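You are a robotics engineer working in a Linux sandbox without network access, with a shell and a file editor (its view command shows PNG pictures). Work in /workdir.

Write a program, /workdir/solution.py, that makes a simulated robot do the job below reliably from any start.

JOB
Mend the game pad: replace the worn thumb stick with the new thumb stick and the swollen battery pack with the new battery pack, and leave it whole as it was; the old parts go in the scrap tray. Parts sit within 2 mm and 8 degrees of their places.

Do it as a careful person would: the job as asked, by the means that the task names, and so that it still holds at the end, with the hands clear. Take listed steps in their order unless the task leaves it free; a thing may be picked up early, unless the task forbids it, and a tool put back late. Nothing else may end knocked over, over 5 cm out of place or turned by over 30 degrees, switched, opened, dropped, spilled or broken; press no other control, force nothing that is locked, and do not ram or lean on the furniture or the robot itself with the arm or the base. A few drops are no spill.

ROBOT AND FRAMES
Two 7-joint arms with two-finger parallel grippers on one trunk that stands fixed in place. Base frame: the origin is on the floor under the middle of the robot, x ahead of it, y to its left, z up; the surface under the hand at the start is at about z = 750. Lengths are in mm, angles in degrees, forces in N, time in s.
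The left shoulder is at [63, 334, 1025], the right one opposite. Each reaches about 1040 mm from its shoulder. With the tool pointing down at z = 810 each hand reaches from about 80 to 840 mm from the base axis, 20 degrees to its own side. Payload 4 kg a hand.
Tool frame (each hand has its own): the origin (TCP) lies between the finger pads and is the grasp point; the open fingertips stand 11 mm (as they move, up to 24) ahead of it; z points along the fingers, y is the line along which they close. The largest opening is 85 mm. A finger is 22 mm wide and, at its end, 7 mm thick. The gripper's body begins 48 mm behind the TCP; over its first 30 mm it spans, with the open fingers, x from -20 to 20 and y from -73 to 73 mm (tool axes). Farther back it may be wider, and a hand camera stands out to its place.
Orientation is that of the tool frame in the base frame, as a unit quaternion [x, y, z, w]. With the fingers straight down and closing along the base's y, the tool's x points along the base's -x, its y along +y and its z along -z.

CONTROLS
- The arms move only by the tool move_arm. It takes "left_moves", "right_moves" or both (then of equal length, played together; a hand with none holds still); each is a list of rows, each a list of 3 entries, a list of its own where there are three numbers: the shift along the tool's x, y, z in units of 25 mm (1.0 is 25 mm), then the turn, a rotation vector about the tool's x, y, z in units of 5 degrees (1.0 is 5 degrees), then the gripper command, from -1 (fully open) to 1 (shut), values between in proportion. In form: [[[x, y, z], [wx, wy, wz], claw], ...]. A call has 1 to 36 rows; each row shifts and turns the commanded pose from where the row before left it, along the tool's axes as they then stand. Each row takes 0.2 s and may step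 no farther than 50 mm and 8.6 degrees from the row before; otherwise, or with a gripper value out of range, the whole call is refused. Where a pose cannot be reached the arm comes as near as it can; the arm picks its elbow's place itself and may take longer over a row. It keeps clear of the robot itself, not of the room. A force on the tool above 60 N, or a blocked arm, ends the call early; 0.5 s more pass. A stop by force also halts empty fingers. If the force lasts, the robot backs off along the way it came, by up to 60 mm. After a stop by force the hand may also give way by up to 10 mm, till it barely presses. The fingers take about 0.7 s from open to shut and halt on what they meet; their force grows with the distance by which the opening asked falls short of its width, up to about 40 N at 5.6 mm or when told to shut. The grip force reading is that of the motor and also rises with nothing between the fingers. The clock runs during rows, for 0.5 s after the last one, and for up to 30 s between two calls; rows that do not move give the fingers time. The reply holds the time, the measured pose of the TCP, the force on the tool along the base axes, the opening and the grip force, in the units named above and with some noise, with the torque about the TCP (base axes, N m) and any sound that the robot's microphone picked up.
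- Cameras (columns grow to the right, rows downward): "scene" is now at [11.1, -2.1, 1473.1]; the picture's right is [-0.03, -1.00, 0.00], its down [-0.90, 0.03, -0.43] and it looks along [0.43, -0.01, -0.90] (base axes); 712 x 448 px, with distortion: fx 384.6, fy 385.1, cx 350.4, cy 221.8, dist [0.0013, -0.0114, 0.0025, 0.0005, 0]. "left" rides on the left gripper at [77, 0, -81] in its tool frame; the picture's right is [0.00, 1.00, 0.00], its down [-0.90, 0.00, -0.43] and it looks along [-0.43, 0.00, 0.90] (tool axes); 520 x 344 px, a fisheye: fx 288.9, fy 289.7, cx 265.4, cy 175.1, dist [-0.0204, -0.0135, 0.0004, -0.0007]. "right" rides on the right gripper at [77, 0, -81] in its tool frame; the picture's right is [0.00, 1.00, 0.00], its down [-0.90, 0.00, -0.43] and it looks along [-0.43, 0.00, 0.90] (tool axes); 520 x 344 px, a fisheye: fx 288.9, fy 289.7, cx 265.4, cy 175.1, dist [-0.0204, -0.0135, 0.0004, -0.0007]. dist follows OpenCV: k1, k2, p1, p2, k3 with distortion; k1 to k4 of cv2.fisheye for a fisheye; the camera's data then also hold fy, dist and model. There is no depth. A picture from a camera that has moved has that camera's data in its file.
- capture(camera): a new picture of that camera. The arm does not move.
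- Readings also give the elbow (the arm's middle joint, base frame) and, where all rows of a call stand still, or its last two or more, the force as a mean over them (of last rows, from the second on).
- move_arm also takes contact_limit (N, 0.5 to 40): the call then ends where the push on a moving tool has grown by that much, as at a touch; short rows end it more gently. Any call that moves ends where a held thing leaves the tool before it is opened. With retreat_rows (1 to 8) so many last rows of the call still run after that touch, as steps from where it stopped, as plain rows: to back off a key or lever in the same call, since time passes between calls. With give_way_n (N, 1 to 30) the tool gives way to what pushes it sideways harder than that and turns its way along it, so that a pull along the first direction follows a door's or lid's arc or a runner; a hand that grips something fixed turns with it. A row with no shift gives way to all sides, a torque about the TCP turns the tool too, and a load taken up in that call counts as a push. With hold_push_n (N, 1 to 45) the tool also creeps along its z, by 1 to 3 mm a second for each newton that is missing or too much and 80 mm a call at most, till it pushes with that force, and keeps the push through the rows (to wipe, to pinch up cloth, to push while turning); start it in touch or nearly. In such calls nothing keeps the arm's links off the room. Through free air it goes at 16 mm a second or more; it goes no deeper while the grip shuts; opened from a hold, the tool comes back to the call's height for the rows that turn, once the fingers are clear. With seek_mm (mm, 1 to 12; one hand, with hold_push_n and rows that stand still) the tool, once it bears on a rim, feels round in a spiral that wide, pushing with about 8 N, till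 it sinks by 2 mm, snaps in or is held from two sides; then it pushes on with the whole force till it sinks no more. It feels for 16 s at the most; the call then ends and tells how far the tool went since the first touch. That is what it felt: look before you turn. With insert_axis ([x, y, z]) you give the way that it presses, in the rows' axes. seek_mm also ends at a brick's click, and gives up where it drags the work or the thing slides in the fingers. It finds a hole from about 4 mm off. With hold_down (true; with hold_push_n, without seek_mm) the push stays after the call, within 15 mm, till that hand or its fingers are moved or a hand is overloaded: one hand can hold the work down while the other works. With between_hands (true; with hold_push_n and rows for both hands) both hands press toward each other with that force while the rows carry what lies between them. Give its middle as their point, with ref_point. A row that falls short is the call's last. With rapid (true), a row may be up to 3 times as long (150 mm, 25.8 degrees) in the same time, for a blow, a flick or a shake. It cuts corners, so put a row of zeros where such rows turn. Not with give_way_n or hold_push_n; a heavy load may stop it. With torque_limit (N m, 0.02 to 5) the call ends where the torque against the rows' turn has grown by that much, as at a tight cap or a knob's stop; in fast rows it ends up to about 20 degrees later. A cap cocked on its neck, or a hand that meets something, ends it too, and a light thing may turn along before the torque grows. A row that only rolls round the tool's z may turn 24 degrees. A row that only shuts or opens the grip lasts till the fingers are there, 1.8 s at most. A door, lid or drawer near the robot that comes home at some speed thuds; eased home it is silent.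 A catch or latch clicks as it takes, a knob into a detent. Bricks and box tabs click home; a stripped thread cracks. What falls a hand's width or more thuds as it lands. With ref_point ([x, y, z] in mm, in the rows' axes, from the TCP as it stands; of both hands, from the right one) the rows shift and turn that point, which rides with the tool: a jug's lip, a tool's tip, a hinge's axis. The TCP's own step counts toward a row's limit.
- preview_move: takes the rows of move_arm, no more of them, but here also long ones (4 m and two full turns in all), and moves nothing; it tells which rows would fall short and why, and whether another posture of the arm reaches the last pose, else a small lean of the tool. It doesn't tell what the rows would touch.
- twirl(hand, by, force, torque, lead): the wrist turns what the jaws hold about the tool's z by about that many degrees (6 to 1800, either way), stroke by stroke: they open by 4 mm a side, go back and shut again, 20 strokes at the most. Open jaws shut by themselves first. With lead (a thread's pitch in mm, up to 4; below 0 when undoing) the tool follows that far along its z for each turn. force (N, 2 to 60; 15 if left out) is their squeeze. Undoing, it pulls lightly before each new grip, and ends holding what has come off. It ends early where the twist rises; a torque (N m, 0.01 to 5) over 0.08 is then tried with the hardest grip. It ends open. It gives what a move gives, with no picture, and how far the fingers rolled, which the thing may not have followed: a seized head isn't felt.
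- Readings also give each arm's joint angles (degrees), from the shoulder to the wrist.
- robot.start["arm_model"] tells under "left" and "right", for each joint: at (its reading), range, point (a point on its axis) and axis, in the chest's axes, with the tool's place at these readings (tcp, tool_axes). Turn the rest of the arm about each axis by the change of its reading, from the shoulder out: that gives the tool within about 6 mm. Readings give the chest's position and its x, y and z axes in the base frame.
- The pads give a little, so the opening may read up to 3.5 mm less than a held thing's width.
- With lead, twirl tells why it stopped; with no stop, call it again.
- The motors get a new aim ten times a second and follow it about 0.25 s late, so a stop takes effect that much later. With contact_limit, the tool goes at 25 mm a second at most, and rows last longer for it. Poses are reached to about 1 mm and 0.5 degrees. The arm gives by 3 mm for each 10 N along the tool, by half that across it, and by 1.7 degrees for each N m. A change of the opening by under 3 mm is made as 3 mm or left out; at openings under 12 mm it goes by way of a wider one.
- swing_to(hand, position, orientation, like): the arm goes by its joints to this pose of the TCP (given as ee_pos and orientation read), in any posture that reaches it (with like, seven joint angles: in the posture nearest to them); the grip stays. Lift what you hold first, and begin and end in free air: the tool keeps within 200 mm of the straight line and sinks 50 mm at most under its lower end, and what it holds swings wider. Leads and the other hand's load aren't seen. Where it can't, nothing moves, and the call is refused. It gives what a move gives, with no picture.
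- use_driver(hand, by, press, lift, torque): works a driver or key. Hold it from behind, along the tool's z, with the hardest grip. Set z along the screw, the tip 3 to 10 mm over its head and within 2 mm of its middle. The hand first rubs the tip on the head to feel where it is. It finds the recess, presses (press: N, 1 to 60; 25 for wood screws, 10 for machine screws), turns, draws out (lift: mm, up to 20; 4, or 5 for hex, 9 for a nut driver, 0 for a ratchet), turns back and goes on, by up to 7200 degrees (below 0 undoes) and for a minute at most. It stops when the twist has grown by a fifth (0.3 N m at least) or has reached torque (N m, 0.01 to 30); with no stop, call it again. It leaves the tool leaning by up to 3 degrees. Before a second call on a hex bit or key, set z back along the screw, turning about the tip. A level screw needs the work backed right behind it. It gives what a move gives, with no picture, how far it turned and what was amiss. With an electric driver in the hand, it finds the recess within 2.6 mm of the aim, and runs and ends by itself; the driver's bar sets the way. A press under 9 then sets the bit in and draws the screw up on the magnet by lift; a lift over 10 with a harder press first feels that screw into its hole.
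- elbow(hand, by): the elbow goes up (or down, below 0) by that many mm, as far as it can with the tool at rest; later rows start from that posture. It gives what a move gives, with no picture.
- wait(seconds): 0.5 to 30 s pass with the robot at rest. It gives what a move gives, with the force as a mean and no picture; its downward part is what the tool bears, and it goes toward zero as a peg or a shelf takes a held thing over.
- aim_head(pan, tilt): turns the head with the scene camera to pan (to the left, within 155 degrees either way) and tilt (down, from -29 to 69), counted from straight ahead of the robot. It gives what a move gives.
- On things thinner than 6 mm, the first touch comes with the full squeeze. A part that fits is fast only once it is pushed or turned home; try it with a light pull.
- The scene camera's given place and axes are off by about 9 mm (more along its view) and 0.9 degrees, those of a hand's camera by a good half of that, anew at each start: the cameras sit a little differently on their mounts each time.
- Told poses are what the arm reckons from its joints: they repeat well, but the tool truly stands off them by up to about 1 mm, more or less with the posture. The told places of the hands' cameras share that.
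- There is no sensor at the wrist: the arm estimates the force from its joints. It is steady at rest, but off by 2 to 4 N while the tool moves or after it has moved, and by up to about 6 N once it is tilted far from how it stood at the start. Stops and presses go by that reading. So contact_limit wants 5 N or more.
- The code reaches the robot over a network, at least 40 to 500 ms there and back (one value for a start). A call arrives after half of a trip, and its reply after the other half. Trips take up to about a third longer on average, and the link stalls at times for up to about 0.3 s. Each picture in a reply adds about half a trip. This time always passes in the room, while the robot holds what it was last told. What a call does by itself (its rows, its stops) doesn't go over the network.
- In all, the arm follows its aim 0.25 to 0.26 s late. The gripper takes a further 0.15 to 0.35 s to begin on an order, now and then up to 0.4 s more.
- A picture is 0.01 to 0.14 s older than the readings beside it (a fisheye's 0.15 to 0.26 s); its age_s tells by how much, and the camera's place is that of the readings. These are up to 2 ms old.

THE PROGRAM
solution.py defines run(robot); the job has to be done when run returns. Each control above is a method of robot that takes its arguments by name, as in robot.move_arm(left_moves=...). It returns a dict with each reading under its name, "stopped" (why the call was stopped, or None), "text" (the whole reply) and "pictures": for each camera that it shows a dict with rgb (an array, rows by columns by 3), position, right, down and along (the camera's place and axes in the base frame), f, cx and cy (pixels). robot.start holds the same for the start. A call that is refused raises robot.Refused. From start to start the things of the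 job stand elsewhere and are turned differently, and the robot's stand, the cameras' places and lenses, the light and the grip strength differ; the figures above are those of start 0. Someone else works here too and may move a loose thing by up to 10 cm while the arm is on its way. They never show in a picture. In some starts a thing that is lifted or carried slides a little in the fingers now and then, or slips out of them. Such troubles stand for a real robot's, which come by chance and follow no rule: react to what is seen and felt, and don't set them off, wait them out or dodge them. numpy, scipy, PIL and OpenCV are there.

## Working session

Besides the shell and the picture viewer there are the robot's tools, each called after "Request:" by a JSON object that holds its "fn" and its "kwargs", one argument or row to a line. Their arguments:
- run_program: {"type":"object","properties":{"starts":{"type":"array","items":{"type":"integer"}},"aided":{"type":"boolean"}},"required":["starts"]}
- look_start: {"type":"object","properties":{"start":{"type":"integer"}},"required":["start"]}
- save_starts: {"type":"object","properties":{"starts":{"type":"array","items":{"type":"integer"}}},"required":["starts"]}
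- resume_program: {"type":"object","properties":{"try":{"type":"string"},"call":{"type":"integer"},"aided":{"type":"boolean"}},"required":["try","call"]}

Start 0 reads:
clock: 0.0
left_ee_pos: [493.0, 387.5, 1038.1]
left_orientation: [-0.001, 1.0, 0.0, 0.001]
left_force: [0.0, 0.0, 0.0]
left_moment: [0.0, 0.0, 0.0]
left_gripper_width: 85.2
left_finger_force: 0.0
left_joint angles: [33.6, 26.3, 63.6, 87.4, -23.8, 80.9, -148.7]
left_elbow: [225.1, 231.0, 1398.9]
right_ee_pos: [449.6, -96.8, 1040.4]
right_orientation: [0.0, 1.0, 0.0, 0.0]
right_force: [0.0, 0.0, 0.0]
right_moment: [0.0, 0.0, 0.0]
right_gripper_width: 85.2
right_finger_force: 0.0
right_joint angles: [10.4, 23.5, -30.8, 81.4, 12.1, 78.3, 138.4]
right_elbow: [223.0, -306.2, 1412.0]
chest position: [0.1, -0.0, 1024.8]
chest axes: [[1.0, 0.0004, 0.0], [-0.0004, 1.0, 0.0], [0.0, 0.0, 1.0]]
head pan, tilt: [-1.8, 64.3]
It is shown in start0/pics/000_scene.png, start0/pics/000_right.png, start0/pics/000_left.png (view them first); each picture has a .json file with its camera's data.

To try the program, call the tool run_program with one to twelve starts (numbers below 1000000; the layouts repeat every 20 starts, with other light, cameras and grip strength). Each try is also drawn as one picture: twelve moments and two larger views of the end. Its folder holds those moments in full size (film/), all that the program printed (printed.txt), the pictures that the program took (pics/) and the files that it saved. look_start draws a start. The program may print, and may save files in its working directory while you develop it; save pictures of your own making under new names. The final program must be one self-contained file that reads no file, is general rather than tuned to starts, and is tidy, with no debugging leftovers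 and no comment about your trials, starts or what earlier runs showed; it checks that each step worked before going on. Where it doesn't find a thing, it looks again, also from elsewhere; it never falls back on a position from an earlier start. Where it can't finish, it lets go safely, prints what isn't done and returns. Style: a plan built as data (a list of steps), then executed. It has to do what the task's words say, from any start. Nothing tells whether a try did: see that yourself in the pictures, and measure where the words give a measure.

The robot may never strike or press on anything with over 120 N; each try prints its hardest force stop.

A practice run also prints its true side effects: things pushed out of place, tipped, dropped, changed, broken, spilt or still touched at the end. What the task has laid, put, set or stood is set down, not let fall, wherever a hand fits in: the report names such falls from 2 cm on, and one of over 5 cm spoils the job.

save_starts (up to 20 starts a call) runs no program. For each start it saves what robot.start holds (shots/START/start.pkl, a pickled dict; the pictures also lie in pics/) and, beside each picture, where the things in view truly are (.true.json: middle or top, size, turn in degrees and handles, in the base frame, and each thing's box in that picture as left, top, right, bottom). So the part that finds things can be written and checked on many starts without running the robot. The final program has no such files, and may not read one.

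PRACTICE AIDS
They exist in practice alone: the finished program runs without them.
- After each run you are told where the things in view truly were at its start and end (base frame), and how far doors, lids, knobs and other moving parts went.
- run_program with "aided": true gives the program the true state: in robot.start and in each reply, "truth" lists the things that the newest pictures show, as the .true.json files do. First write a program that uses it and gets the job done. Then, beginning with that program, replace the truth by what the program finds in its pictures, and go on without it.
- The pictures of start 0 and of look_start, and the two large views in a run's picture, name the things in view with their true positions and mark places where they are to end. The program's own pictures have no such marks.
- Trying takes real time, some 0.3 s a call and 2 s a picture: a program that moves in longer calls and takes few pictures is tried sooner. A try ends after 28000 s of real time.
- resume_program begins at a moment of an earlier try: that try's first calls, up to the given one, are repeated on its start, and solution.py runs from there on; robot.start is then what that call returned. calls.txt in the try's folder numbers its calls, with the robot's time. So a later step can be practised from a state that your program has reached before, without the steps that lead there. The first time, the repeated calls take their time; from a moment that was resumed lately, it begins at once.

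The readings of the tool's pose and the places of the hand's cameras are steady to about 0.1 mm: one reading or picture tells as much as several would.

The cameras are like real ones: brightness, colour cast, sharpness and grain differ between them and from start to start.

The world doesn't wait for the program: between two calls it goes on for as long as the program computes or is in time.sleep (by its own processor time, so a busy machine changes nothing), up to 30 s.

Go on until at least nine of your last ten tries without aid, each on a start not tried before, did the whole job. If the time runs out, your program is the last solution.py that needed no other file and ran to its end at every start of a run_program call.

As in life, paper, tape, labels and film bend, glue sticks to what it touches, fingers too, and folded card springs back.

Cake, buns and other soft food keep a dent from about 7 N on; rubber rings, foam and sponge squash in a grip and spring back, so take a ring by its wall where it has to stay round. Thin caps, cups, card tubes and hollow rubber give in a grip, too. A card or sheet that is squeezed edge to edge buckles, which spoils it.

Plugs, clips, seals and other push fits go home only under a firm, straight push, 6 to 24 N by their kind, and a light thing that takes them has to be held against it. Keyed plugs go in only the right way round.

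```bash
cd /workdir; ls -laR . | head -50; cat start0/pics/*.json; nproc; python3 -V; free -g
```

```text
.:
total 16
drwxr-xr-x  4 agent agent 4096 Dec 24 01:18 .
drwxr-xr-x 22 root  root  4096 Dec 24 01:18 ..
drwxr-xr-x  2 agent agent 4096 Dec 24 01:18 pics
drwxr-xr-x  3 agent agent 4096 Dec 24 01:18 start0

./pics:
total 8
drwxr-xr-x 2 agent agent 4096 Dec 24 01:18 .
drwxr-xr-x 4 agent agent 4096 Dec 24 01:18 ..

./start0:
total 12
drwxr-xr-x 3 agent agent 4096 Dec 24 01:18 .
drwxr-xr-x 4 agent agent 4096 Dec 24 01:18 ..
drwxr-xr-x 2 agent agent 4096 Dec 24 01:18 pics

./start0/pics:
total 924
drwxr-xr-x 2 agent agent   4096 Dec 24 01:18 .
drwxr-xr-x 3 agent agent   4096 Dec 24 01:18 ..
-rw-r--r-- 1 agent agent    269 Jan  1  1970 000_left.json
-rw-r--r-- 1 agent agent 237416 Jan  1  1970 000_left.png
-rw-r--r-- 1 agent agent    270 Jan  1  1970 000_right.json
-rw-r--r-- 1 agent agent 261903 Jan  1  1970 000_right.png
-rw-r--r-- 1 agent agent    273 Jan  1  1970 000_scene.json
-rw-r--r-- 1 agent agent 423087 Jan  1  1970 000_scene.png
{"position": [416.5, 388.1, 1119.9], "right": [-0.0016, 1.0, 0.0017], "down": [0.9024, 0.0007, 0.431], "along": [0.431, 0.0022, -0.9024], "f": 288.9, "cx": 265.4, "cy": 175.1, "fy": 289.7, "dist": [-0.0204, -0.0135, 0.0004, -0.0007], "model": "fisheye", "age_s": 0.184}{"position": [372.8, -96.7, 1121.5], "right": [-0.0006, 1.0, 0.0008], "down": [0.9029, 0.0002, 0.4297], "along": [0.4298, 0.001, -0.9029], "f": 288.9, "cx": 265.4, "cy": 175.1, "fy": 289.7, "dist": [-0.0204, -0.0135, 0.0004, -0.0007], "model": "fisheye", "age_s": 0.201}{"position": [11.1, -2.1, 1473.1], "right": [-0.0314, -0.9995, 0.0], "down": [-0.9007, 0.0283, -0.4335], "along": [0.4333, -0.0136, -0.9012], "f": 384.6, "cx": 350.4, "cy": 221.8, "fy": 385.1, "dist": [0.0013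, -0.0114, 0.0025, 0.0005, 0], "model": "radial", "age_s": 0.022}2
Python 3.13.15
               total        used        free      shared  buff/cache   available
Mem:               3           0           3           0           0           3
Swap:              0           0           0
```

View /workdir/start0/pics/000_scene.png

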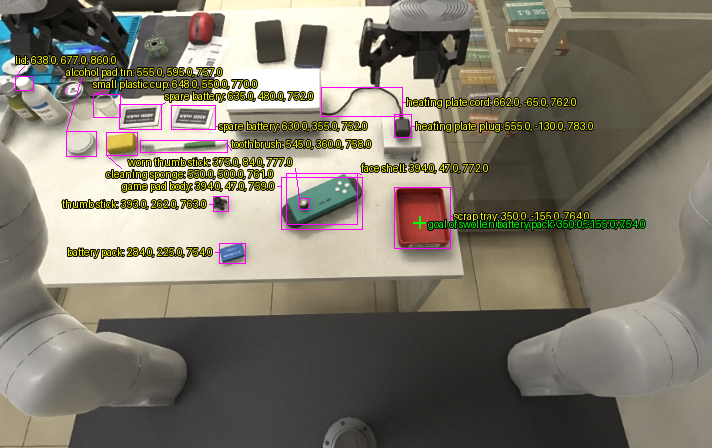

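View /workdir/start0/pics/000_right.png

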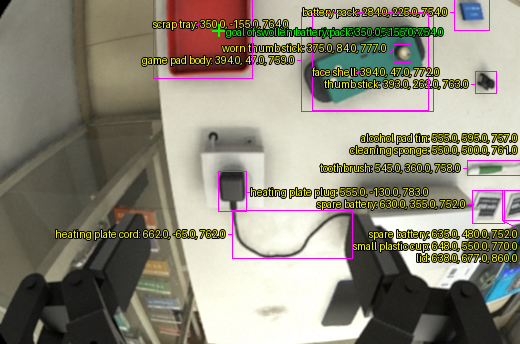

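View /workdir/start0/pics/000_left.png

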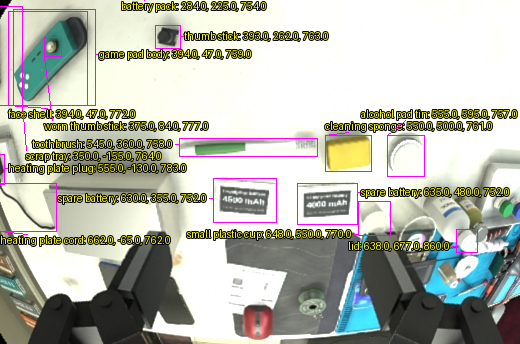

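Request:
{"fn": "save_starts", "kwargs": {
  "starts": [0,1,2,3,4,5,6,7,8,9,10,11,12,13,14,15,16,17,18,19]
}}

```text
shots/0: start.pkl, pics/000_scene.true.json, pics/000_right.true.json, pics/000_left.true.json
shots/1: start.pkl, pics/000_scene.true.json, pics/000_right.true.json, pics/000_left.true.json
shots/2: start.pkl, pics/000_scene.true.json, pics/000_right.true.json, pics/000_left.true.json
shots/3: start.pkl, pics/000_scene.true.json, pics/000_right.true.json, pics/000_left.true.json
shots/4: start.pkl, pics/000_scene.true.json, pics/000_right.true.json, pics/000_left.true.json
shots/5: start.pkl, pics/000_scene.true.json, pics/000_right.true.json, pics/000_left.true.json
shots/6: start.pkl, pics/000_scene.true.json, pics/000_right.true.json, pics/000_left.true.json
shots/7: start.pkl, pics/000_scene.true.json, pics/000_right.true.json, pics/000_left.true.json
shots/8: start.pkl, pics/000_scene.true.json, pics/000_right.true.json, pics/000_left.true.json
shots/9: start.pkl, pics/000_scene.true.json, pics/000_right.true.json, pics/000_left.true.json
shots/10: start.pkl, pics/000_scene.true.json, pics/000_right.true.json, pics/000_left.true.json
shots/11: start.pkl, pics/000_scene.true.json, pics/000_right.true.json, pics/000_left.true.json
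shots/12: start.pkl, pics/000_scene.true.json, pics/000_right.true.json, pics/000_left.true.json
shots/13: start.pkl, pics/000_scene.true.json, pics/000_right.true.json, pics/000_left.true.json
shots/14: start.pkl, pics/000_scene.true.json, pics/000_right.true.json, pics/000_left.true.json
shots/15: start.pkl, pics/000_scene.true.json, pics/000_right.true.json, pics/000_left.true.json
shots/16: start.pkl, pics/000_scene.true.json, pics/000_right.true.json, pics/000_left.true.json
shots/17: start.pkl, pics/000_scene.true.json, pics/000_right.true.json, pics/000_left.true.json
shots/18: start.pkl, pics/000_scene.true.json, pics/000_right.true.json, pics/000_left.true.json
shots/19: start.pkl, pics/000_scene.true.json, pics/000_right.true.json, pics/000_left.true.json
```

Request:
{"fn": "look_start", "kwargs": {
  "start": 1
}}

```text
clock: 0.0
left_ee_pos: [470.8, 271.3, 1094.1]
left_orientation: [0.0, 1.0, 0.001, 0.0]
left_force: [0.0, 0.0, 0.0]
left_moment: [0.0, 0.0, 0.0]
left_gripper_width: 85.1
left_finger_force: 0.0
left_joint angles: [-29.7, 22.5, -57.0, 80.0, 18.8, 87.5, 153.9]
left_elbow: [190.9, 414.9, 1415.9]
right_ee_pos: [421.3, -184.5, 1066.0]
right_orientation: [-0.001, 1.0, 0.0, 0.0]
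right_force: [0.0, 0.0, 0.0]
right_moment: [0.0, 0.0, 0.0]
right_gripper_width: 85.1
right_finger_force: 0.0
right_joint angles: [-14.1, 16.4, -47.5, 89.1, 12.2, 79.8, 145.7]
right_elbow: [169.0, -364.9, 1429.9]
chest position: [-0.1, -0.0, 1024.6]
chest axes: [[1.0, 0.0004, 0.0], [-0.0004, 1.0, 0.0], [0.0, 0.0, 1.0]]
head pan, tilt: [3.5, 60.5]
pictures: runs/002_start1/pics/000_scene.png, runs/002_start1/pics/000_right.png, runs/002_start1/pics/000_left.png
```

```bash
cd /workdir; cat shots/0/pics/000_scene.true.json; echo; python3 -c "
import pickle
d=pickle.load(open('shots/0/start.pkl','rb'))
for k,v in d.items():
    if k=='pictures':
        for c,p in v.items(): print(c,{a:(b if a!='rgb' else b.shape) for a,b in p.items()})
    else: print(k,repr(v))
"
```

```text
{"time_s": 0.0, "things": [{"name": "game pad body", "centre": [394.0, 47.0, 759.0], "size": [176.0, 58.0, 18.0], "yaw": -64.0, "tilt": 0, "foot_top_z": [750.0, 767.0], "box": [281, 177, 362, 229]}, {"name": "battery pack", "centre": [284.0, 225.0, 754.0], "size": [44.0, 28.0, 9.0], "yaw": 107.0, "tilt": 0, "foot_top_z": [750.0, 759.0], "box": [219, 243, 245, 263]}, {"name": "thumb stick", "centre": [393.0, 262.0, 763.0], "size": [22.0, 22.0, 27.0], "yaw": -17.0, "tilt": 0, "foot_top_z": [750.0, 777.0], "box": [213, 196, 228, 211]}, {"name": "face shell", "centre": [394.0, 47.0, 772.0], "size": [136.0, 58.0, 17.0], "yaw": -64.0, "tilt": 0, "foot_top_z": [763.0, 780.0], "box": [286, 173, 357, 224]}, {"name": "worn thumb stick", "centre": [375.0, 84.0, 777.0], "size": [22.0, 22.0, 27.0], "yaw": -64.0, "tilt": 0, "foot_top_z": [763.0, 790.0], "box": [299, 198, 309, 209]}, {"name": "scrap tray", "top": [350.0, -155.0, 754.0], "size": [92.0, 116.0], "yaw": -90.0}, {"name": "heating plate plug", "centre":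 [555.0, -130.0, 783.0], "size": [34.0, 38.0, 43.0], "yaw": 90.0, "tilt": 0, "foot_top_z": [761.0, 804.0], "box": [394, 114, 411, 137]}, {"name": "toothbrush", "centre": [545.0, 360.0, 758.0], "size": [190.0, 15.0, 17.0], "yaw": 94.0, "tilt": 0, "foot_top_z": [750.0, 767.0], "handles": [[548.0, 322.0, 754.0]], "box": [140, 140, 227, 152]}, {"name": "cleaning sponge", "centre": [550.0, 500.0, 761.0], "corners": [[527.0, 525.0, 766.0], [536.0, 469.0, 764.0], [573.0, 475.0, 764.0], [563.0, 531.0, 766.0]], "top_z": 772.0, "box": [106, 132, 137, 155]}, {"name": "scrap tray", "centre": [350.0, -155.0, 764.0], "size": [100.0, 125.0, 28.0], "yaw": -90.0, "tilt": 0, "foot_top_z": [750.0, 778.0], "box": [394, 187, 450, 248]}, {"name": "spare battery", "centre": [630.0, 355.0, 752.0], "size": [89.0, 65.0, 4.0], "yaw": 85.0, "tilt": 0, "foot_top_z": [750.0, 754.0], "box": [171, 105, 215, 129]}, {"name": "spare battery", "centre": [635.0, 480.0, 752.0], "size": [89.0, 65.0, 4.0], "yaw": 94.0, "tilt": 0, "foot_top_z": [750.0, 754.0], "box": [119, 104, 161, 129]}, {"name": "small plastic cup", "centre": [648.0, 550.0, 770.0], "size": [42.0, 40.0, 40.0], "yaw": 90.0, "tilt": 0, "foot_top_z": [750.0, 790.0], "box": [93, 94, 120, 117]}, {"name": "heating plate cord", "centre": [662.0, -65.0, 762.0], "corners": [[586.0, -130.0, 794.0], [687.0, -122.0, 753.0], [705.0, -33.0, 753.0], [620.0, 50.0, 769.0]], "top_z": 795.0, "box": [321, 87, 402, 116]}, {"name": "alcohol pad tin", "centre": [555.0, 595.0, 757.0], "size": [60.0, 60.0, 15.0], "yaw": 90.0, "tilt": 0, "foot_top_z": [750.0, 765.0], "box": [66, 131, 96, 156]}, {"name": "lid", "centre": [638.0, 677.0, 860.0], "size": [28.0, 28.0, 13.0], "yaw": -90.0, "tilt": 0, "foot_top_z": [853.0, 866.0], "box": [15, 76, 33, 90]}]}
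stopped None
text 'clock: 0.0\nleft_ee_pos: [493.0, 387.5, 1038.1]\nleft_orientation: [-0.001, 1.0, 0.0, 0.001]\nleft_force: [0.0, 0.0, 0.0]\nleft_moment: [0.0, 0.0, 0.0]\nleft_gripper_width: 85.2\nleft_finger_force: 0.0\nleft_joint angles: [33.6, 26.3, 63.6, 87.4, -23.8, 80.9, -148.7]\nleft_elbow: [225.1, 231.0, 1398.9]\nright_ee_pos: [449.6, -96.8, 1040.4]\nright_orientation: [0.0, 1.0, 0.0, 0.0]\nright_force: [0.0, 0.0, 0.0]\nright_moment: [0.0, 0.0, 0.0]\nright_gripper_width: 85.2\nright_finger_force: 0.0\nright_joint angles: [10.4, 23.5, -30.8, 81.4, 12.1, 78.3, 138.4]\nright_elbow: [223.0, -306.2, 1412.0]\nchest position: [0.1, -0.0, 1024.8]\nchest axes: [[1.0, 0.0004, 0.0], [-0.0004, 1.0, 0.0], [0.0, 0.0, 1.0]]\nhead pan, tilt: [-1.8, 64.3]'
clock 0.0
left_ee_pos [493.0, 387.5, 1038.1]
left_orientation [-0.001, 1.0, 0.0, 0.001]
left_force [0.0, 0.0, 0.0]
left_moment [0.0, 0.0, 0.0]
left_gripper_width 85.2
left_finger_force 0.0
left_joint angles [33.6, 26.3, 63.6, 87.4, -23.8, 80.9, -148.7]
left_elbow [225.1, 231.0, 1398.9]
right_ee_pos [449.6, -96.8, 1040.4]
right_orientation [0.0, 1.0, 0.0, 0.0]
right_force [0.0, 0.0, 0.0]
right_moment [0.0, 0.0, 0.0]
right_gripper_width 85.2
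right_finger_force 0.0
right_joint angles [10.4, 23.5, -30.8, 81.4, 12.1, 78.3, 138.4]
right_elbow [223.0, -306.2, 1412.0]
chest position [0.1, -0.0, 1024.8]
chest axes [[1.0, 0.0004, 0.0], [-0.0004, 1.0, 0.0], [0.0, 0.0, 1.0]]
head pan, tilt [-1.8, 64.3]
scene {'position': array([  11.1,   -2.1, 1473.1]), 'right': array([-0.0314, -0.9995,  0.    ]), 'down': array([-0.9007,  0.0283, -0.4335]), 'along': array([ 0.4333, -0.0136, -0.9012]), 'f': 384.6, 'cx': 350.4, 'cy': 221.8, 'fy': 385.1, 'dist': array([ 0.0013, -0.0114,  0.0025,  0.0005,  0.    ]), 'model': 'radial', 'age_s': 0.022, 'rgb': (448, 712, 3)}
right {'position': array([ 372.8,  -96.7, 1121.5]), 'right': array([-6.e-04,  1.e+00,  8.e-04]), 'down': array([9.029e-01, 2.000e-04, 4.297e-01]), 'along': array([ 0.4298,  0.001 , -0.9029]), 'f': 288.9, 'cx': 265.4, 'cy': 175.1, 'fy': 289.7, 'dist': array([-0.0204, -0.0135,  0.0004, -0.0007]), 'model': 'fisheye', 'age_s': 0.201, 'rgb': (344, 520, 3)}
left {'position': array([ 416.5,  388.1, 1119.9]), 'right': array([-0.0016,  1.    ,  0.0017]), 'down': array([9.024e-01, 7.000e-04, 4.310e-01]), 'along': array([ 0.431 ,  0.0022, -0.9024]), 'f': 288.9, 'cx': 265.4, 'cy': 175.1, 'fy': 289.7, 'dist': array([-0.0204, -0.0135,  0.0004, -0.0007]), 'model': 'fisheye', 'age_s': 0.184, 'rgb': (344, 520, 3)}
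arm_model {'left': {'at': [33.61, 26.35, 63.62, 87.39, -23.75, 80.91, -148.69], 'range': [[-175.0, 175.0], [-126.0, 126.0], [-175.0, 175.0], [2.0, 145.0], [-175.0, 175.0], [-117.0, 117.0], [-175.0, 175.0]], 'point': [[60.0, 330.0, -128.4], [63.0, 334.5, 0.0], [144.3, 288.1, 188.5], [224.7, 231.2, 374.5], [403.2, 333.2, 339.4], [492.6, 387.5, 322.9], [493.0, 387.4, 155.4]], 'axis': [[0.0, 0.0, -1.0], [0.5536, 0.8328, 0.0], [0.3696, -0.2457, 0.8961], [-0.4227, 0.8144, 0.3976], [0.8435, 0.514, -0.1562], [-0.5204, 0.8539, -0.0003], [0.0017, 0.0007, -1.0]], 'slides': [False, False, False, False, False, False, False], 'tcp': [493.3, 387.5, 13.4], 'tool_axes': [[-1.0, -0.0009, -0.0017], [-0.0009, 1.0, 0.0007], [0.0017, 0.0007, -1.0]]}, 'right': {'at': [10.44, 23.52, -30.81, 81.42, 12.06, 78.34, 138.42], 'range': [[-175.0, 175.0], [-126.0, 126.0], [-175.0, 175.0], [2.0, 145.0], [-175.0, 175.0], [-117.0, 117.0], [-175.0, 175.0]], 'point': [[60.0, -330.0, -128.4], [61.0, -335.3, 0.0], [144.7, -326.3, 192.9], [223.3, -306.3, 387.1], [372.1, -166.0, 346.3], [449.6, -97.0, 324.9], [449.5, -96.9, 157.4]], 'axis': [[0.0, 0.0, 1.0], [-0.1812, 0.9835, 0.0], [-0.3925, -0.0723, -0.9169], [-0.6174, 0.7596, 0.2044], [-0.7326, -0.6499, 0.2021], [-0.6636, 0.7481, -0.0002], [-0.0002, 0.0001, 1.0]], 'slides': [False, False, False, False, False, False, False], 'tcp': [449.5, -96.9, 15.4], 'tool_axes': [[-1.0, 0.0, -0.0002], [0.0, 1.0, -0.0001], [0.0002, -0.0001, -1.0]]}}
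```

View /workdir/runs/002_start1/pics/000_scene.png

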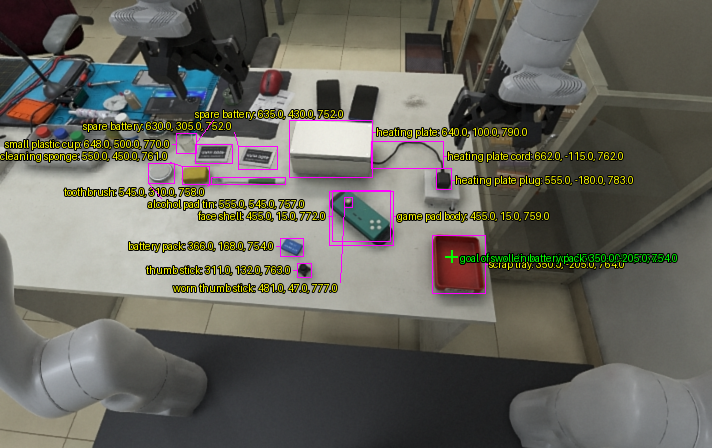

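```bash
cd /workdir; mkdir -p dev; cat > dev/tab.py <<'E'
import json,pickle
for s in range(20):
    T={}
    for c in ['scene','left','right']:
        for t in json.load(open(f'shots/{s}/pics/000_{c}.true.json'))['things']:
            if 'centre' in t and 'size' in t: T[t['name']]=t
    d=pickle.load(open(f'shots/{s}/start.pkl','rb'))
    print(s,d['left_ee_pos'],d['right_ee_pos'],d['head pan, tilt'],d['chest position'])
    for n in ['game pad body','face shell','worn thumb stick','thumb stick','battery pack','scrap tray','heating plate','toothbrush']:
        if n in T: print('    ',n,T[n]['centre'],T[n]['size'],T[n]['yaw'],T[n]['tilt'],T[n]['foot_top_z'])
    print('     others',[n for n in T if n not in ['game pad body','face shell','worn thumb stick','thumb stick','battery pack','scrap tray','heating plate','toothbrush']])
E
python3 dev/tab.py
python3 -c "
from PIL import Image
W=Image.new('RGB',(4*480,5*270))
for s in range(20):
    im=Image.open(f'shots/{s}/pics/000_scene.png').crop((80,80,560,350))
    W.paste(im,((s%4)*480,(s//4)*270))
W.save('dev/m.png')"
```

```text
0 [493.0, 387.5, 1038.1] [449.6, -96.8, 1040.4] [-1.8, 64.3] [0.1, -0.0, 1024.8]
     game pad body [394.0, 47.0, 759.0] [176.0, 58.0, 18.0] -64.0 0 [750.0, 767.0]
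     face shell [394.0, 47.0, 772.0] [136.0, 58.0, 17.0] -64.0 0 [763.0, 780.0]
     worn thumb stick [375.0, 84.0, 777.0] [22.0, 22.0, 27.0] -64.0 0 [763.0, 790.0]
     thumb stick [393.0, 262.0, 763.0] [22.0, 22.0, 27.0] -17.0 0 [750.0, 777.0]
     battery pack [284.0, 225.0, 754.0] [44.0, 28.0, 9.0] 107.0 0 [750.0, 759.0]
     scrap tray [350.0, -155.0, 764.0] [100.0, 125.0, 28.0] -90.0 0 [750.0, 778.0]
     toothbrush [545.0, 360.0, 758.0] [190.0, 15.0, 17.0] 94.0 0 [750.0, 767.0]
     others ['heating plate plug', 'spare battery', 'small plastic cup', 'alcohol pad tin', 'lid']
1 [470.8, 271.3, 1094.1] [421.3, -184.5, 1066.0] [3.5, 60.5] [-0.1, -0.0, 1024.6]
     game pad body [455.0, 15.0, 759.0] [176.0, 58.0, 18.0] -129.0 0 [750.0, 767.0]
     face shell [455.0, 15.0, 772.0] [136.0, 58.0, 17.0] -129.0 0 [763.0, 780.0]
     worn thumb stick [481.0, 47.0, 777.0] [22.0, 22.0, 27.0] -129.0 0 [763.0, 790.0]
     thumb stick [311.0, 132.0, 763.0] [22.0, 22.0, 27.0] -121.0 0 [750.0, 777.0]
     battery pack [366.0, 168.0, 754.0] [44.0, 28.0, 9.0] 69.0 0 [750.0, 759.0]
     scrap tray [350.0, -205.0, 764.0] [100.0, 125.0, 28.0] -90.0 0 [750.0, 778.0]
     heating plate [640.0, 100.0, 790.0] [200.0, 120.0, 80.0] 90.0 0 [750.0, 830.0]
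     toothbrush [545.0, 310.0, 758.0] [190.0, 15.0, 17.0] 94.0 0 [750.0, 767.0]
     others ['heating plate plug', 'spare battery', 'small plastic cup', 'alcohol pad tin']
2 [480.9, 252.9, 989.3] [440.7, -130.4, 1042.2] [0.0, 61.7] [-0.1, 0.1, 1024.7]
     game pad body [462.0, -4.0, 759.0] [176.0, 58.0, 18.0] -122.0 0 [750.0, 767.0]
     face shell [462.0, -4.0, 772.0] [136.0, 58.0, 17.0] -122.0 0 [763.0, 780.0]
     worn thumb stick [484.0, 31.0, 777.0] [22.0, 22.0, 27.0] -122.0 0 [763.0, 790.0]
     thumb stick [388.0, 209.0, 763.0] [22.0, 22.0, 27.0] -149.0 0 [750.0, 777.0]
     battery pack [477.0, 153.0, 754.0] [44.0, 28.0, 9.0] 171.0 0 [750.0, 759.0]
     scrap tray [350.0, -205.0, 764.0] [100.0, 125.0, 28.0] -90.0 0 [750.0, 778.0]
     heating plate [640.0, 100.0, 790.0] [200.0, 120.0, 80.0] 90.0 0 [750.0, 830.0]
     toothbrush [545.0, 310.0, 758.0] [190.0, 15.0, 17.0] 94.0 0 [750.0, 767.0]
     others ['heating plate plug', 'spare battery', 'small plastic cup', 'alcohol pad tin']
3 [443.1, 122.3, 1056.5] [519.9, -351.3, 1019.8] [-0.8, 61.8] [0.0, 0.1, 1024.7]
     game pad body [505.0, -119.0, 759.0] [176.0, 58.0, 18.0] -102.0 0 [750.0, 767.0]
     face shell [505.0, -119.0, 772.0] [136.0, 58.0, 17.0] -102.0 0 [763.0, 780.0]
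     worn thumb stick [514.0, -79.0, 777.0] [22.0, 22.0, 27.0] -102.0 0 [763.0, 790.0]
     thumb stick [392.0, 136.0, 763.0] [22.0, 22.0, 27.0] 172.0 0 [750.0, 777.0]
     battery pack [387.0, 45.0, 754.0] [44.0, 28.0, 9.0] -141.0 0 [750.0, 759.0]
     scrap tray [329.0, -73.0, 764.0] [100.0, 125.0, 28.0] -17.0 0 [750.0, 778.0]
     heating plate [640.0, 0.0, 790.0] [200.0, 120.0, 80.0] 90.0 0 [750.0, 830.0]
     toothbrush [545.0, 210.0, 758.0] [190.0, 15.0, 17.0] 94.0 0 [750.0, 767.0]
     others ['heating plate plug', 'spare battery', 'small plastic cup']
4 [413.3, 201.5, 1081.0] [510.9, -186.0, 995.2] [11.8, 64.8] [-0.0, -0.2, 1024.8]
     game pad body [372.0, 19.0, 759.0] [176.0, 58.0, 18.0] -45.0 0 [750.0, 767.0]
     face shell [372.0, 19.0, 772.0] [136.0, 58.0, 17.0] -45.0 0 [763.0, 780.0]
     worn thumb stick [342.0, 48.0, 777.0] [22.0, 22.0, 27.0] -45.0 0 [763.0, 790.0]
     thumb stick [438.0, 300.0, 763.0] [22.0, 22.0, 27.0] -124.0 0 [750.0, 777.0]
     battery pack [250.0, 172.0, 754.0] [44.0, 28.0, 9.0] 74.0 0 [750.0, 759.0]
     scrap tray [300.0, -155.0, 764.0] [100.0, 125.0, 28.0] -90.0 0 [750.0, 778.0]
     heating plate [590.0, 150.0, 790.0] [200.0, 120.0, 80.0] 90.0 0 [750.0, 830.0]
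     toothbrush [495.0, 360.0, 758.0] [190.0, 15.0, 17.0] 94.0 0 [750.0, 767.0]
     others ['heating plate plug', 'spare battery']
5 [416.1, 195.5, 1088.3] [557.1, -339.2, 999.2] [-24.5, 64.4] [0.1, -0.2, 1024.8]
     game pad body [340.0, -13.0, 759.0] [176.0, 58.0, 18.0] -68.0 0 [750.0, 767.0]
     face shell [340.0, -13.0, 772.0] [136.0, 58.0, 17.0] -68.0 0 [763.0, 780.0]
     worn thumb stick [325.0, 25.0, 777.0] [22.0, 22.0, 27.0] -68.0 0 [763.0, 790.0]
     thumb stick [416.0, 118.0, 763.0] [22.0, 22.0, 27.0] 37.0 0 [750.0, 777.0]
     battery pack [500.0, 42.0, 754.0] [44.0, 28.0, 9.0] -73.0 0 [750.0, 759.0]
     scrap tray [350.0, -255.0, 764.0] [100.0, 125.0, 28.0] -90.0 0 [750.0, 778.0]
     heating plate [640.0, 50.0, 790.0] [200.0, 120.0, 80.0] 90.0 0 [750.0, 830.0]
     toothbrush [545.0, 260.0, 758.0] [190.0, 15.0, 17.0] 94.0 0 [750.0, 767.0]
     others ['heating plate plug', 'spare battery']
6 [515.8, 171.5, 1030.5] [420.4, -187.4, 1092.4] [6.1, 67.8] [-0.0, 0.0, 1024.8]
     game pad body [330.0, -57.0, 759.0] [176.0, 58.0, 18.0] -63.0 0 [750.0, 767.0]
     face shell [330.0, -57.0, 772.0] [136.0, 58.0, 17.0] -63.0 0 [763.0, 780.0]
     worn thumb stick [312.0, -21.0, 777.0] [22.0, 22.0, 27.0] -63.0 0 [763.0, 790.0]
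     thumb stick [263.0, 94.0, 763.0] [22.0, 22.0, 27.0] 2.0 0 [750.0, 777.0]
     battery pack [265.0, 212.0, 754.0] [44.0, 28.0, 9.0] 63.0 0 [750.0, 759.0]
     scrap tray [300.0, -255.0, 764.0] [100.0, 125.0, 28.0] -90.0 0 [750.0, 778.0]
     heating plate [590.0, 50.0, 790.0] [200.0, 120.0, 80.0] 90.0 0 [750.0, 830.0]
     toothbrush [495.0, 260.0, 758.0] [190.0, 15.0, 17.0] 94.0 0 [750.0, 767.0]
     others ['spare battery', 'heating plate plug', 'small plastic cup']
7 [446.5, 311.4, 1094.0] [374.5, -36.4, 1031.2] [-18.9, 68.8] [-0.1, 0.0, 1024.9]
     game pad body [426.0, 81.0, 759.0] [176.0, 58.0, 18.0] -45.0 0 [750.0, 767.0]
     face shell [426.0, 81.0, 772.0] [136.0, 58.0, 17.0] -45.0 0 [763.0, 780.0]
     worn thumb stick [397.0, 110.0, 777.0] [22.0, 22.0, 27.0] -45.0 0 [763.0, 790.0]
     thumb stick [349.0, 228.0, 763.0] [22.0, 22.0, 27.0] 60.0 0 [750.0, 777.0]
     battery pack [442.0, 214.0, 754.0] [44.0, 28.0, 9.0] 5.0 0 [750.0, 759.0]
     scrap tray [350.0, -155.0, 764.0] [100.0, 125.0, 28.0] -90.0 0 [750.0, 778.0]
     heating plate [640.0, 150.0, 790.0] [200.0, 120.0, 80.0] 90.0 0 [750.0, 830.0]
     toothbrush [545.0, 360.0, 758.0] [190.0, 15.0, 17.0] 94.0 0 [750.0, 767.0]
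     others ['heating plate plug', 'spare battery']
8 [484.7, 245.2, 1013.6] [448.7, -101.5, 1038.4] [-5.8, 65.1] [-0.2, 0.0, 1024.8]
     game pad body [409.0, 32.0, 759.0] [176.0, 58.0, 18.0] -58.0 0 [750.0, 767.0]
     face shell [409.0, 32.0, 772.0] [136.0, 58.0, 17.0] -58.0 0 [763.0, 780.0]
     worn thumb stick [387.0, 66.0, 777.0] [22.0, 22.0, 27.0] -58.0 0 [763.0, 790.0]
     thumb stick [241.0, 166.0, 763.0] [22.0, 22.0, 27.0] 167.0 0 [750.0, 777.0]
     battery pack [438.0, 214.0, 754.0] [44.0, 28.0, 9.0] 13.0 0 [750.0, 759.0]
     scrap tray [300.0, -205.0, 764.0] [100.0, 125.0, 28.0] -90.0 0 [750.0, 778.0]
     heating plate [590.0, 100.0, 790.0] [200.0, 120.0, 80.0] 90.0 0 [750.0, 830.0]
     toothbrush [495.0, 310.0, 758.0] [190.0, 15.0, 17.0] 94.0 0 [750.0, 767.0]
     others ['heating plate plug', 'spare battery', 'small plastic cup', 'alcohol pad tin']
9 [488.1, 426.7, 1064.1] [455.0, -66.4, 1074.8] [13.3, 61.4] [0.1, -0.1, 1024.8]
     game pad body [426.0, 91.0, 759.0] [176.0, 58.0, 18.0] -139.0 0 [750.0, 767.0]
     face shell [426.0, 91.0, 772.0] [136.0, 58.0, 17.0] -139.0 0 [763.0, 780.0]
     worn thumb stick [457.0, 117.0, 777.0] [22.0, 22.0, 27.0] -139.0 0 [763.0, 790.0]
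     thumb stick [331.0, 304.0, 763.0] [22.0, 22.0, 27.0] 163.0 0 [750.0, 777.0]
     battery pack [403.0, 247.0, 754.0] [44.0, 28.0, 9.0] -140.0 0 [750.0, 759.0]
     scrap tray [350.0, -105.0, 764.0] [100.0, 125.0, 28.0] -90.0 0 [750.0, 778.0]
     heating plate [640.0, 200.0, 790.0] [200.0, 120.0, 80.0] 90.0 0 [750.0, 830.0]
     toothbrush [545.0, 410.0, 758.0] [190.0, 15.0, 17.0] 94.0 0 [750.0, 767.0]
     others ['heating plate plug', 'spare battery', 'small plastic cup', 'alcohol pad tin']
10 [532.4, 256.0, 1012.5] [534.7, -100.6, 1013.1] [16.2, 63.1] [0.1, -0.2, 1024.6]
     game pad body [382.0, 30.0, 759.0] [176.0, 58.0, 18.0] -48.0 0 [750.0, 767.0]
     face shell [382.0, 30.0, 772.0] [136.0, 58.0, 17.0] -48.0 0 [763.0, 780.0]
     worn thumb stick [354.0, 61.0, 777.0] [22.0, 22.0, 27.0] -48.0 0 [763.0, 790.0]
     thumb stick [354.0, 251.0, 763.0] [22.0, 22.0, 27.0] 159.0 0 [750.0, 777.0]
     battery pack [325.0, 155.0, 754.0] [44.0, 28.0, 9.0] 7.0 0 [750.0, 759.0]
     scrap tray [350.0, -155.0, 764.0] [100.0, 125.0, 28.0] -90.0 0 [750.0, 778.0]
     heating plate [640.0, 150.0, 790.0] [200.0, 120.0, 80.0] 90.0 0 [750.0, 830.0]
     toothbrush [545.0, 360.0, 758.0] [190.0, 15.0, 17.0] 94.0 0 [750.0, 767.0]
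     others ['heating plate plug', 'spare battery', 'small plastic cup']
11 [521.1, 348.7, 993.8] [452.4, -79.2, 1069.3] [7.6, 62.3] [0.1, -0.1, 1024.8]
     game pad body [438.0, 58.0, 759.0] [176.0, 58.0, 18.0] -136.0 0 [750.0, 767.0]
     face shell [438.0, 58.0, 772.0] [136.0, 58.0, 17.0] -136.0 0 [763.0, 780.0]
     worn thumb stick [467.0, 86.0, 777.0] [22.0, 22.0, 27.0] -136.0 0 [763.0, 790.0]
     thumb stick [397.0, 269.0, 763.0] [22.0, 22.0, 27.0] -10.0 0 [750.0, 777.0]
     battery pack [497.0, 211.0, 754.0] [44.0, 28.0, 9.0] -35.0 0 [750.0, 759.0]
     scrap tray [350.0, -155.0, 764.0] [100.0, 125.0, 28.0] -90.0 0 [750.0, 778.0]
     heating plate [640.0, 150.0, 790.0] [200.0, 120.0, 80.0] 90.0 0 [750.0, 830.0]
     toothbrush [545.0, 360.0, 758.0] [190.0, 15.0, 17.0] 94.0 0 [750.0, 767.0]
     others ['spare battery', 'heating plate plug', 'small plastic cup', 'alcohol pad tin', 'big plastic cup']
12 [479.3, 256.1, 1067.1] [437.6, -140.7, 1079.7] [-1.2, 63.4] [0.1, -0.2, 1024.8]
     game pad body [434.0, 38.0, 759.0] [176.0, 58.0, 18.0] -122.0 0 [750.0, 767.0]
     face shell [434.0, 38.0, 772.0] [136.0, 58.0, 17.0] -122.0 0 [763.0, 780.0]
     worn thumb stick [456.0, 73.0, 777.0] [22.0, 22.0, 27.0] -122.0 0 [763.0, 790.0]
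     thumb stick [347.0, 246.0, 763.0] [22.0, 22.0, 27.0] 50.0 0 [750.0, 777.0]
     battery pack [284.0, 188.0, 754.0] [44.0, 28.0, 9.0] -88.0 0 [750.0, 759.0]
     scrap tray [300.0, -155.0, 764.0] [100.0, 125.0, 28.0] -90.0 0 [750.0, 778.0]
     heating plate [590.0, 150.0, 790.0] [200.0, 120.0, 80.0] 90.0 0 [750.0, 830.0]
     toothbrush [495.0, 360.0, 758.0] [190.0, 15.0, 17.0] 94.0 0 [750.0, 767.0]
     others ['heating plate plug', 'spare battery', 'small plastic cup']
13 [514.8, 173.3, 1007.3] [404.8, -218.0, 1086.0] [4.5, 63.7] [0.2, 0.0, 1024.8]
     game pad body [421.0, -30.0, 759.0] [176.0, 58.0, 18.0] -132.0 0 [750.0, 767.0]
     face shell [421.0, -30.0, 772.0] [136.0, 58.0, 17.0] -132.0 0 [763.0, 780.0]
     worn thumb stick [448.0, 0.0, 777.0] [22.0, 22.0, 27.0] -132.0 0 [763.0, 790.0]
     thumb stick [422.0, 162.0, 763.0] [22.0, 22.0, 27.0] -30.0 0 [750.0, 777.0]
     battery pack [501.0, 104.0, 754.0] [44.0, 28.0, 9.0] 163.0 0 [750.0, 759.0]
     scrap tray [350.0, -205.0, 764.0] [100.0, 125.0, 28.0] -90.0 0 [750.0, 778.0]
     heating plate [640.0, 100.0, 790.0] [200.0, 120.0, 80.0] 90.0 0 [750.0, 830.0]
     toothbrush [545.0, 310.0, 758.0] [190.0, 15.0, 17.0] 94.0 0 [750.0, 767.0]
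     others ['spare battery', 'heating plate plug', 'small plastic cup']
14 [433.7, 152.9, 1094.2] [480.4, -254.8, 996.1] [-13.0, 65.9] [-0.0, 0.2, 1024.9]
     game pad body [295.0, -68.0, 759.0] [176.0, 58.0, 18.0] -104.0 0 [750.0, 767.0]
     face shell [295.0, -68.0, 772.0] [136.0, 58.0, 17.0] -104.0 0 [763.0, 780.0]
     worn thumb stick [305.0, -28.0, 777.0] [22.0, 22.0, 27.0] -104.0 0 [763.0, 790.0]
     thumb stick [298.0, 70.0, 763.0] [22.0, 22.0, 27.0] 72.0 0 [750.0, 777.0]
     battery pack [326.0, 206.0, 754.0] [44.0, 28.0, 9.0] -84.0 0 [750.0, 759.0]
     scrap tray [300.0, -255.0, 764.0] [100.0, 125.0, 28.0] -90.0 0 [750.0, 778.0]
     heating plate [590.0, 50.0, 790.0] [200.0, 120.0, 80.0] 90.0 0 [750.0, 830.0]
     toothbrush [495.0, 260.0, 758.0] [190.0, 15.0, 17.0] 94.0 0 [750.0, 767.0]
     others ['heating plate plug', 'spare battery']
15 [416.4, 349.5, 1095.8] [449.0, -98.2, 1080.0] [31.8, 59.1] [0.0, 0.1, 1024.9]
     game pad body [469.0, 88.0, 759.0] [176.0, 58.0, 18.0] -41.0 0 [750.0, 767.0]
     face shell [469.0, 88.0, 772.0] [136.0, 58.0, 17.0] -41.0 0 [763.0, 780.0]
     worn thumb stick [438.0, 115.0, 777.0] [22.0, 22.0, 27.0] -41.0 0 [763.0, 790.0]
     thumb stick [418.0, 225.0, 763.0] [22.0, 22.0, 27.0] -176.0 0 [750.0, 777.0]
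     battery pack [296.0, 311.0, 754.0] [44.0, 28.0, 9.0] -121.0 0 [750.0, 759.0]
     scrap tray [350.0, -105.0, 764.0] [100.0, 125.0, 28.0] -90.0 0 [750.0, 778.0]
     heating plate [640.0, 200.0, 790.0] [200.0, 120.0, 80.0] 90.0 0 [750.0, 830.0]
     toothbrush [545.0, 410.0, 758.0] [190.0, 15.0, 17.0] 94.0 0 [750.0, 767.0]
     others ['heating plate plug', 'spare battery']
16 [507.6, 322.6, 1028.9] [528.3, -126.2, 1023.2] [9.8, 64.2] [-0.1, -0.1, 1024.6]
     game pad body [344.0, 73.0, 759.0] [176.0, 58.0, 18.0] -137.0 0 [750.0, 767.0]
     face shell [344.0, 73.0, 772.0] [136.0, 58.0, 17.0] -137.0 0 [763.0, 780.0]
     worn thumb stick [374.0, 101.0, 777.0] [22.0, 22.0, 27.0] -137.0 0 [763.0, 790.0]
     thumb stick [329.0, 222.0, 763.0] [22.0, 22.0, 27.0] 82.0 0 [750.0, 777.0]
     battery pack [496.0, 243.0, 754.0] [44.0, 28.0, 9.0] 26.0 0 [750.0, 759.0]
     scrap tray [350.0, -105.0, 764.0] [100.0, 125.0, 28.0] -90.0 0 [750.0, 778.0]
     heating plate [640.0, 200.0, 790.0] [200.0, 120.0, 80.0] 90.0 0 [750.0, 830.0]
     toothbrush [545.0, 410.0, 758.0] [190.0, 15.0, 17.0] 94.0 0 [750.0, 767.0]
     others ['heating plate plug', 'spare battery', 'small plastic cup', 'alcohol pad tin']
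17 [471.3, 381.5, 1077.3] [374.3, -40.6, 1047.8] [12.9, 63.1] [0.1, -0.1, 1024.8]
     game pad body [440.0, 143.0, 759.0] [176.0, 58.0, 18.0] -83.0 0 [750.0, 767.0]
     face shell [440.0, 143.0, 772.0] [136.0, 58.0, 17.0] -83.0 0 [763.0, 780.0]
     worn thumb stick [435.0, 183.0, 777.0] [22.0, 22.0, 27.0] -83.0 0 [763.0, 790.0]
     thumb stick [418.0, 302.0, 763.0] [22.0, 22.0, 27.0] 173.0 0 [750.0, 777.0]
     battery pack [355.0, 212.0, 754.0] [44.0, 28.0, 9.0] -80.0 0 [750.0, 759.0]
     scrap tray [350.0, -105.0, 764.0] [100.0, 125.0, 28.0] -90.0 0 [750.0, 778.0]
     heating plate [640.0, 200.0, 790.0] [200.0, 120.0, 80.0] 90.0 0 [750.0, 830.0]
     toothbrush [545.0, 410.0, 758.0] [190.0, 15.0, 17.0] 94.0 0 [750.0, 767.0]
     others ['heating plate plug', 'spare battery', 'small plastic cup', 'alcohol pad tin']
18 [509.2, 365.7, 996.8] [451.2, -84.1, 1054.3] [0.0, 61.2] [-0.0, -0.0, 1024.8]
     game pad body [488.0, 92.0, 759.0] [176.0, 58.0, 18.0] -83.0 0 [750.0, 767.0]
     face shell [488.0, 92.0, 772.0] [136.0, 58.0, 17.0] -83.0 0 [763.0, 780.0]
     worn thumb stick [483.0, 133.0, 777.0] [22.0, 22.0, 27.0] -83.0 0 [763.0, 790.0]
     thumb stick [390.0, 176.0, 763.0] [22.0, 22.0, 27.0] -131.0 0 [750.0, 777.0]
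     battery pack [311.0, 217.0, 754.0] [44.0, 28.0, 9.0] -170.0 0 [750.0, 759.0]
     scrap tray [350.0, -205.0, 764.0] [100.0, 125.0, 28.0] -90.0 0 [750.0, 778.0]
     toothbrush [545.0, 310.0, 758.0] [190.0, 15.0, 17.0] 94.0 0 [750.0, 767.0]
     others ['spare battery', 'heating plate plug', 'small plastic cup', 'alcohol pad tin', 'lid', 'big plastic cup']
19 [492.5, 400.2, 1059.2] [374.5, -39.7, 1057.5] [10.8, 64.1] [0.0, 0.0, 1024.8]
     game pad body [357.0, 70.0, 759.0] [176.0, 58.0, 18.0] -123.0 0 [750.0, 767.0]
     face shell [357.0, 70.0, 772.0] [136.0, 58.0, 17.0] -123.0 0 [763.0, 780.0]
     worn thumb stick [379.0, 104.0, 777.0] [22.0, 22.0, 27.0] -123.0 0 [763.0, 790.0]
     thumb stick [343.0, 219.0, 763.0] [22.0, 22.0, 27.0] -153.0 0 [750.0, 777.0]
     battery pack [359.0, 288.0, 754.0] [44.0, 28.0, 9.0] -10.0 0 [750.0, 759.0]
     scrap tray [350.0, -105.0, 764.0] [100.0, 125.0, 28.0] -90.0 0 [750.0, 778.0]
     heating plate [640.0, 200.0, 790.0] [200.0, 120.0, 80.0] 90.0 0 [750.0, 830.0]
     toothbrush [545.0, 410.0, 758.0] [190.0, 15.0, 17.0] 94.0 0 [750.0, 767.0]
     others ['heating plate plug', 'spare battery', 'small plastic cup', 'alcohol pad tin', 'lid']
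```

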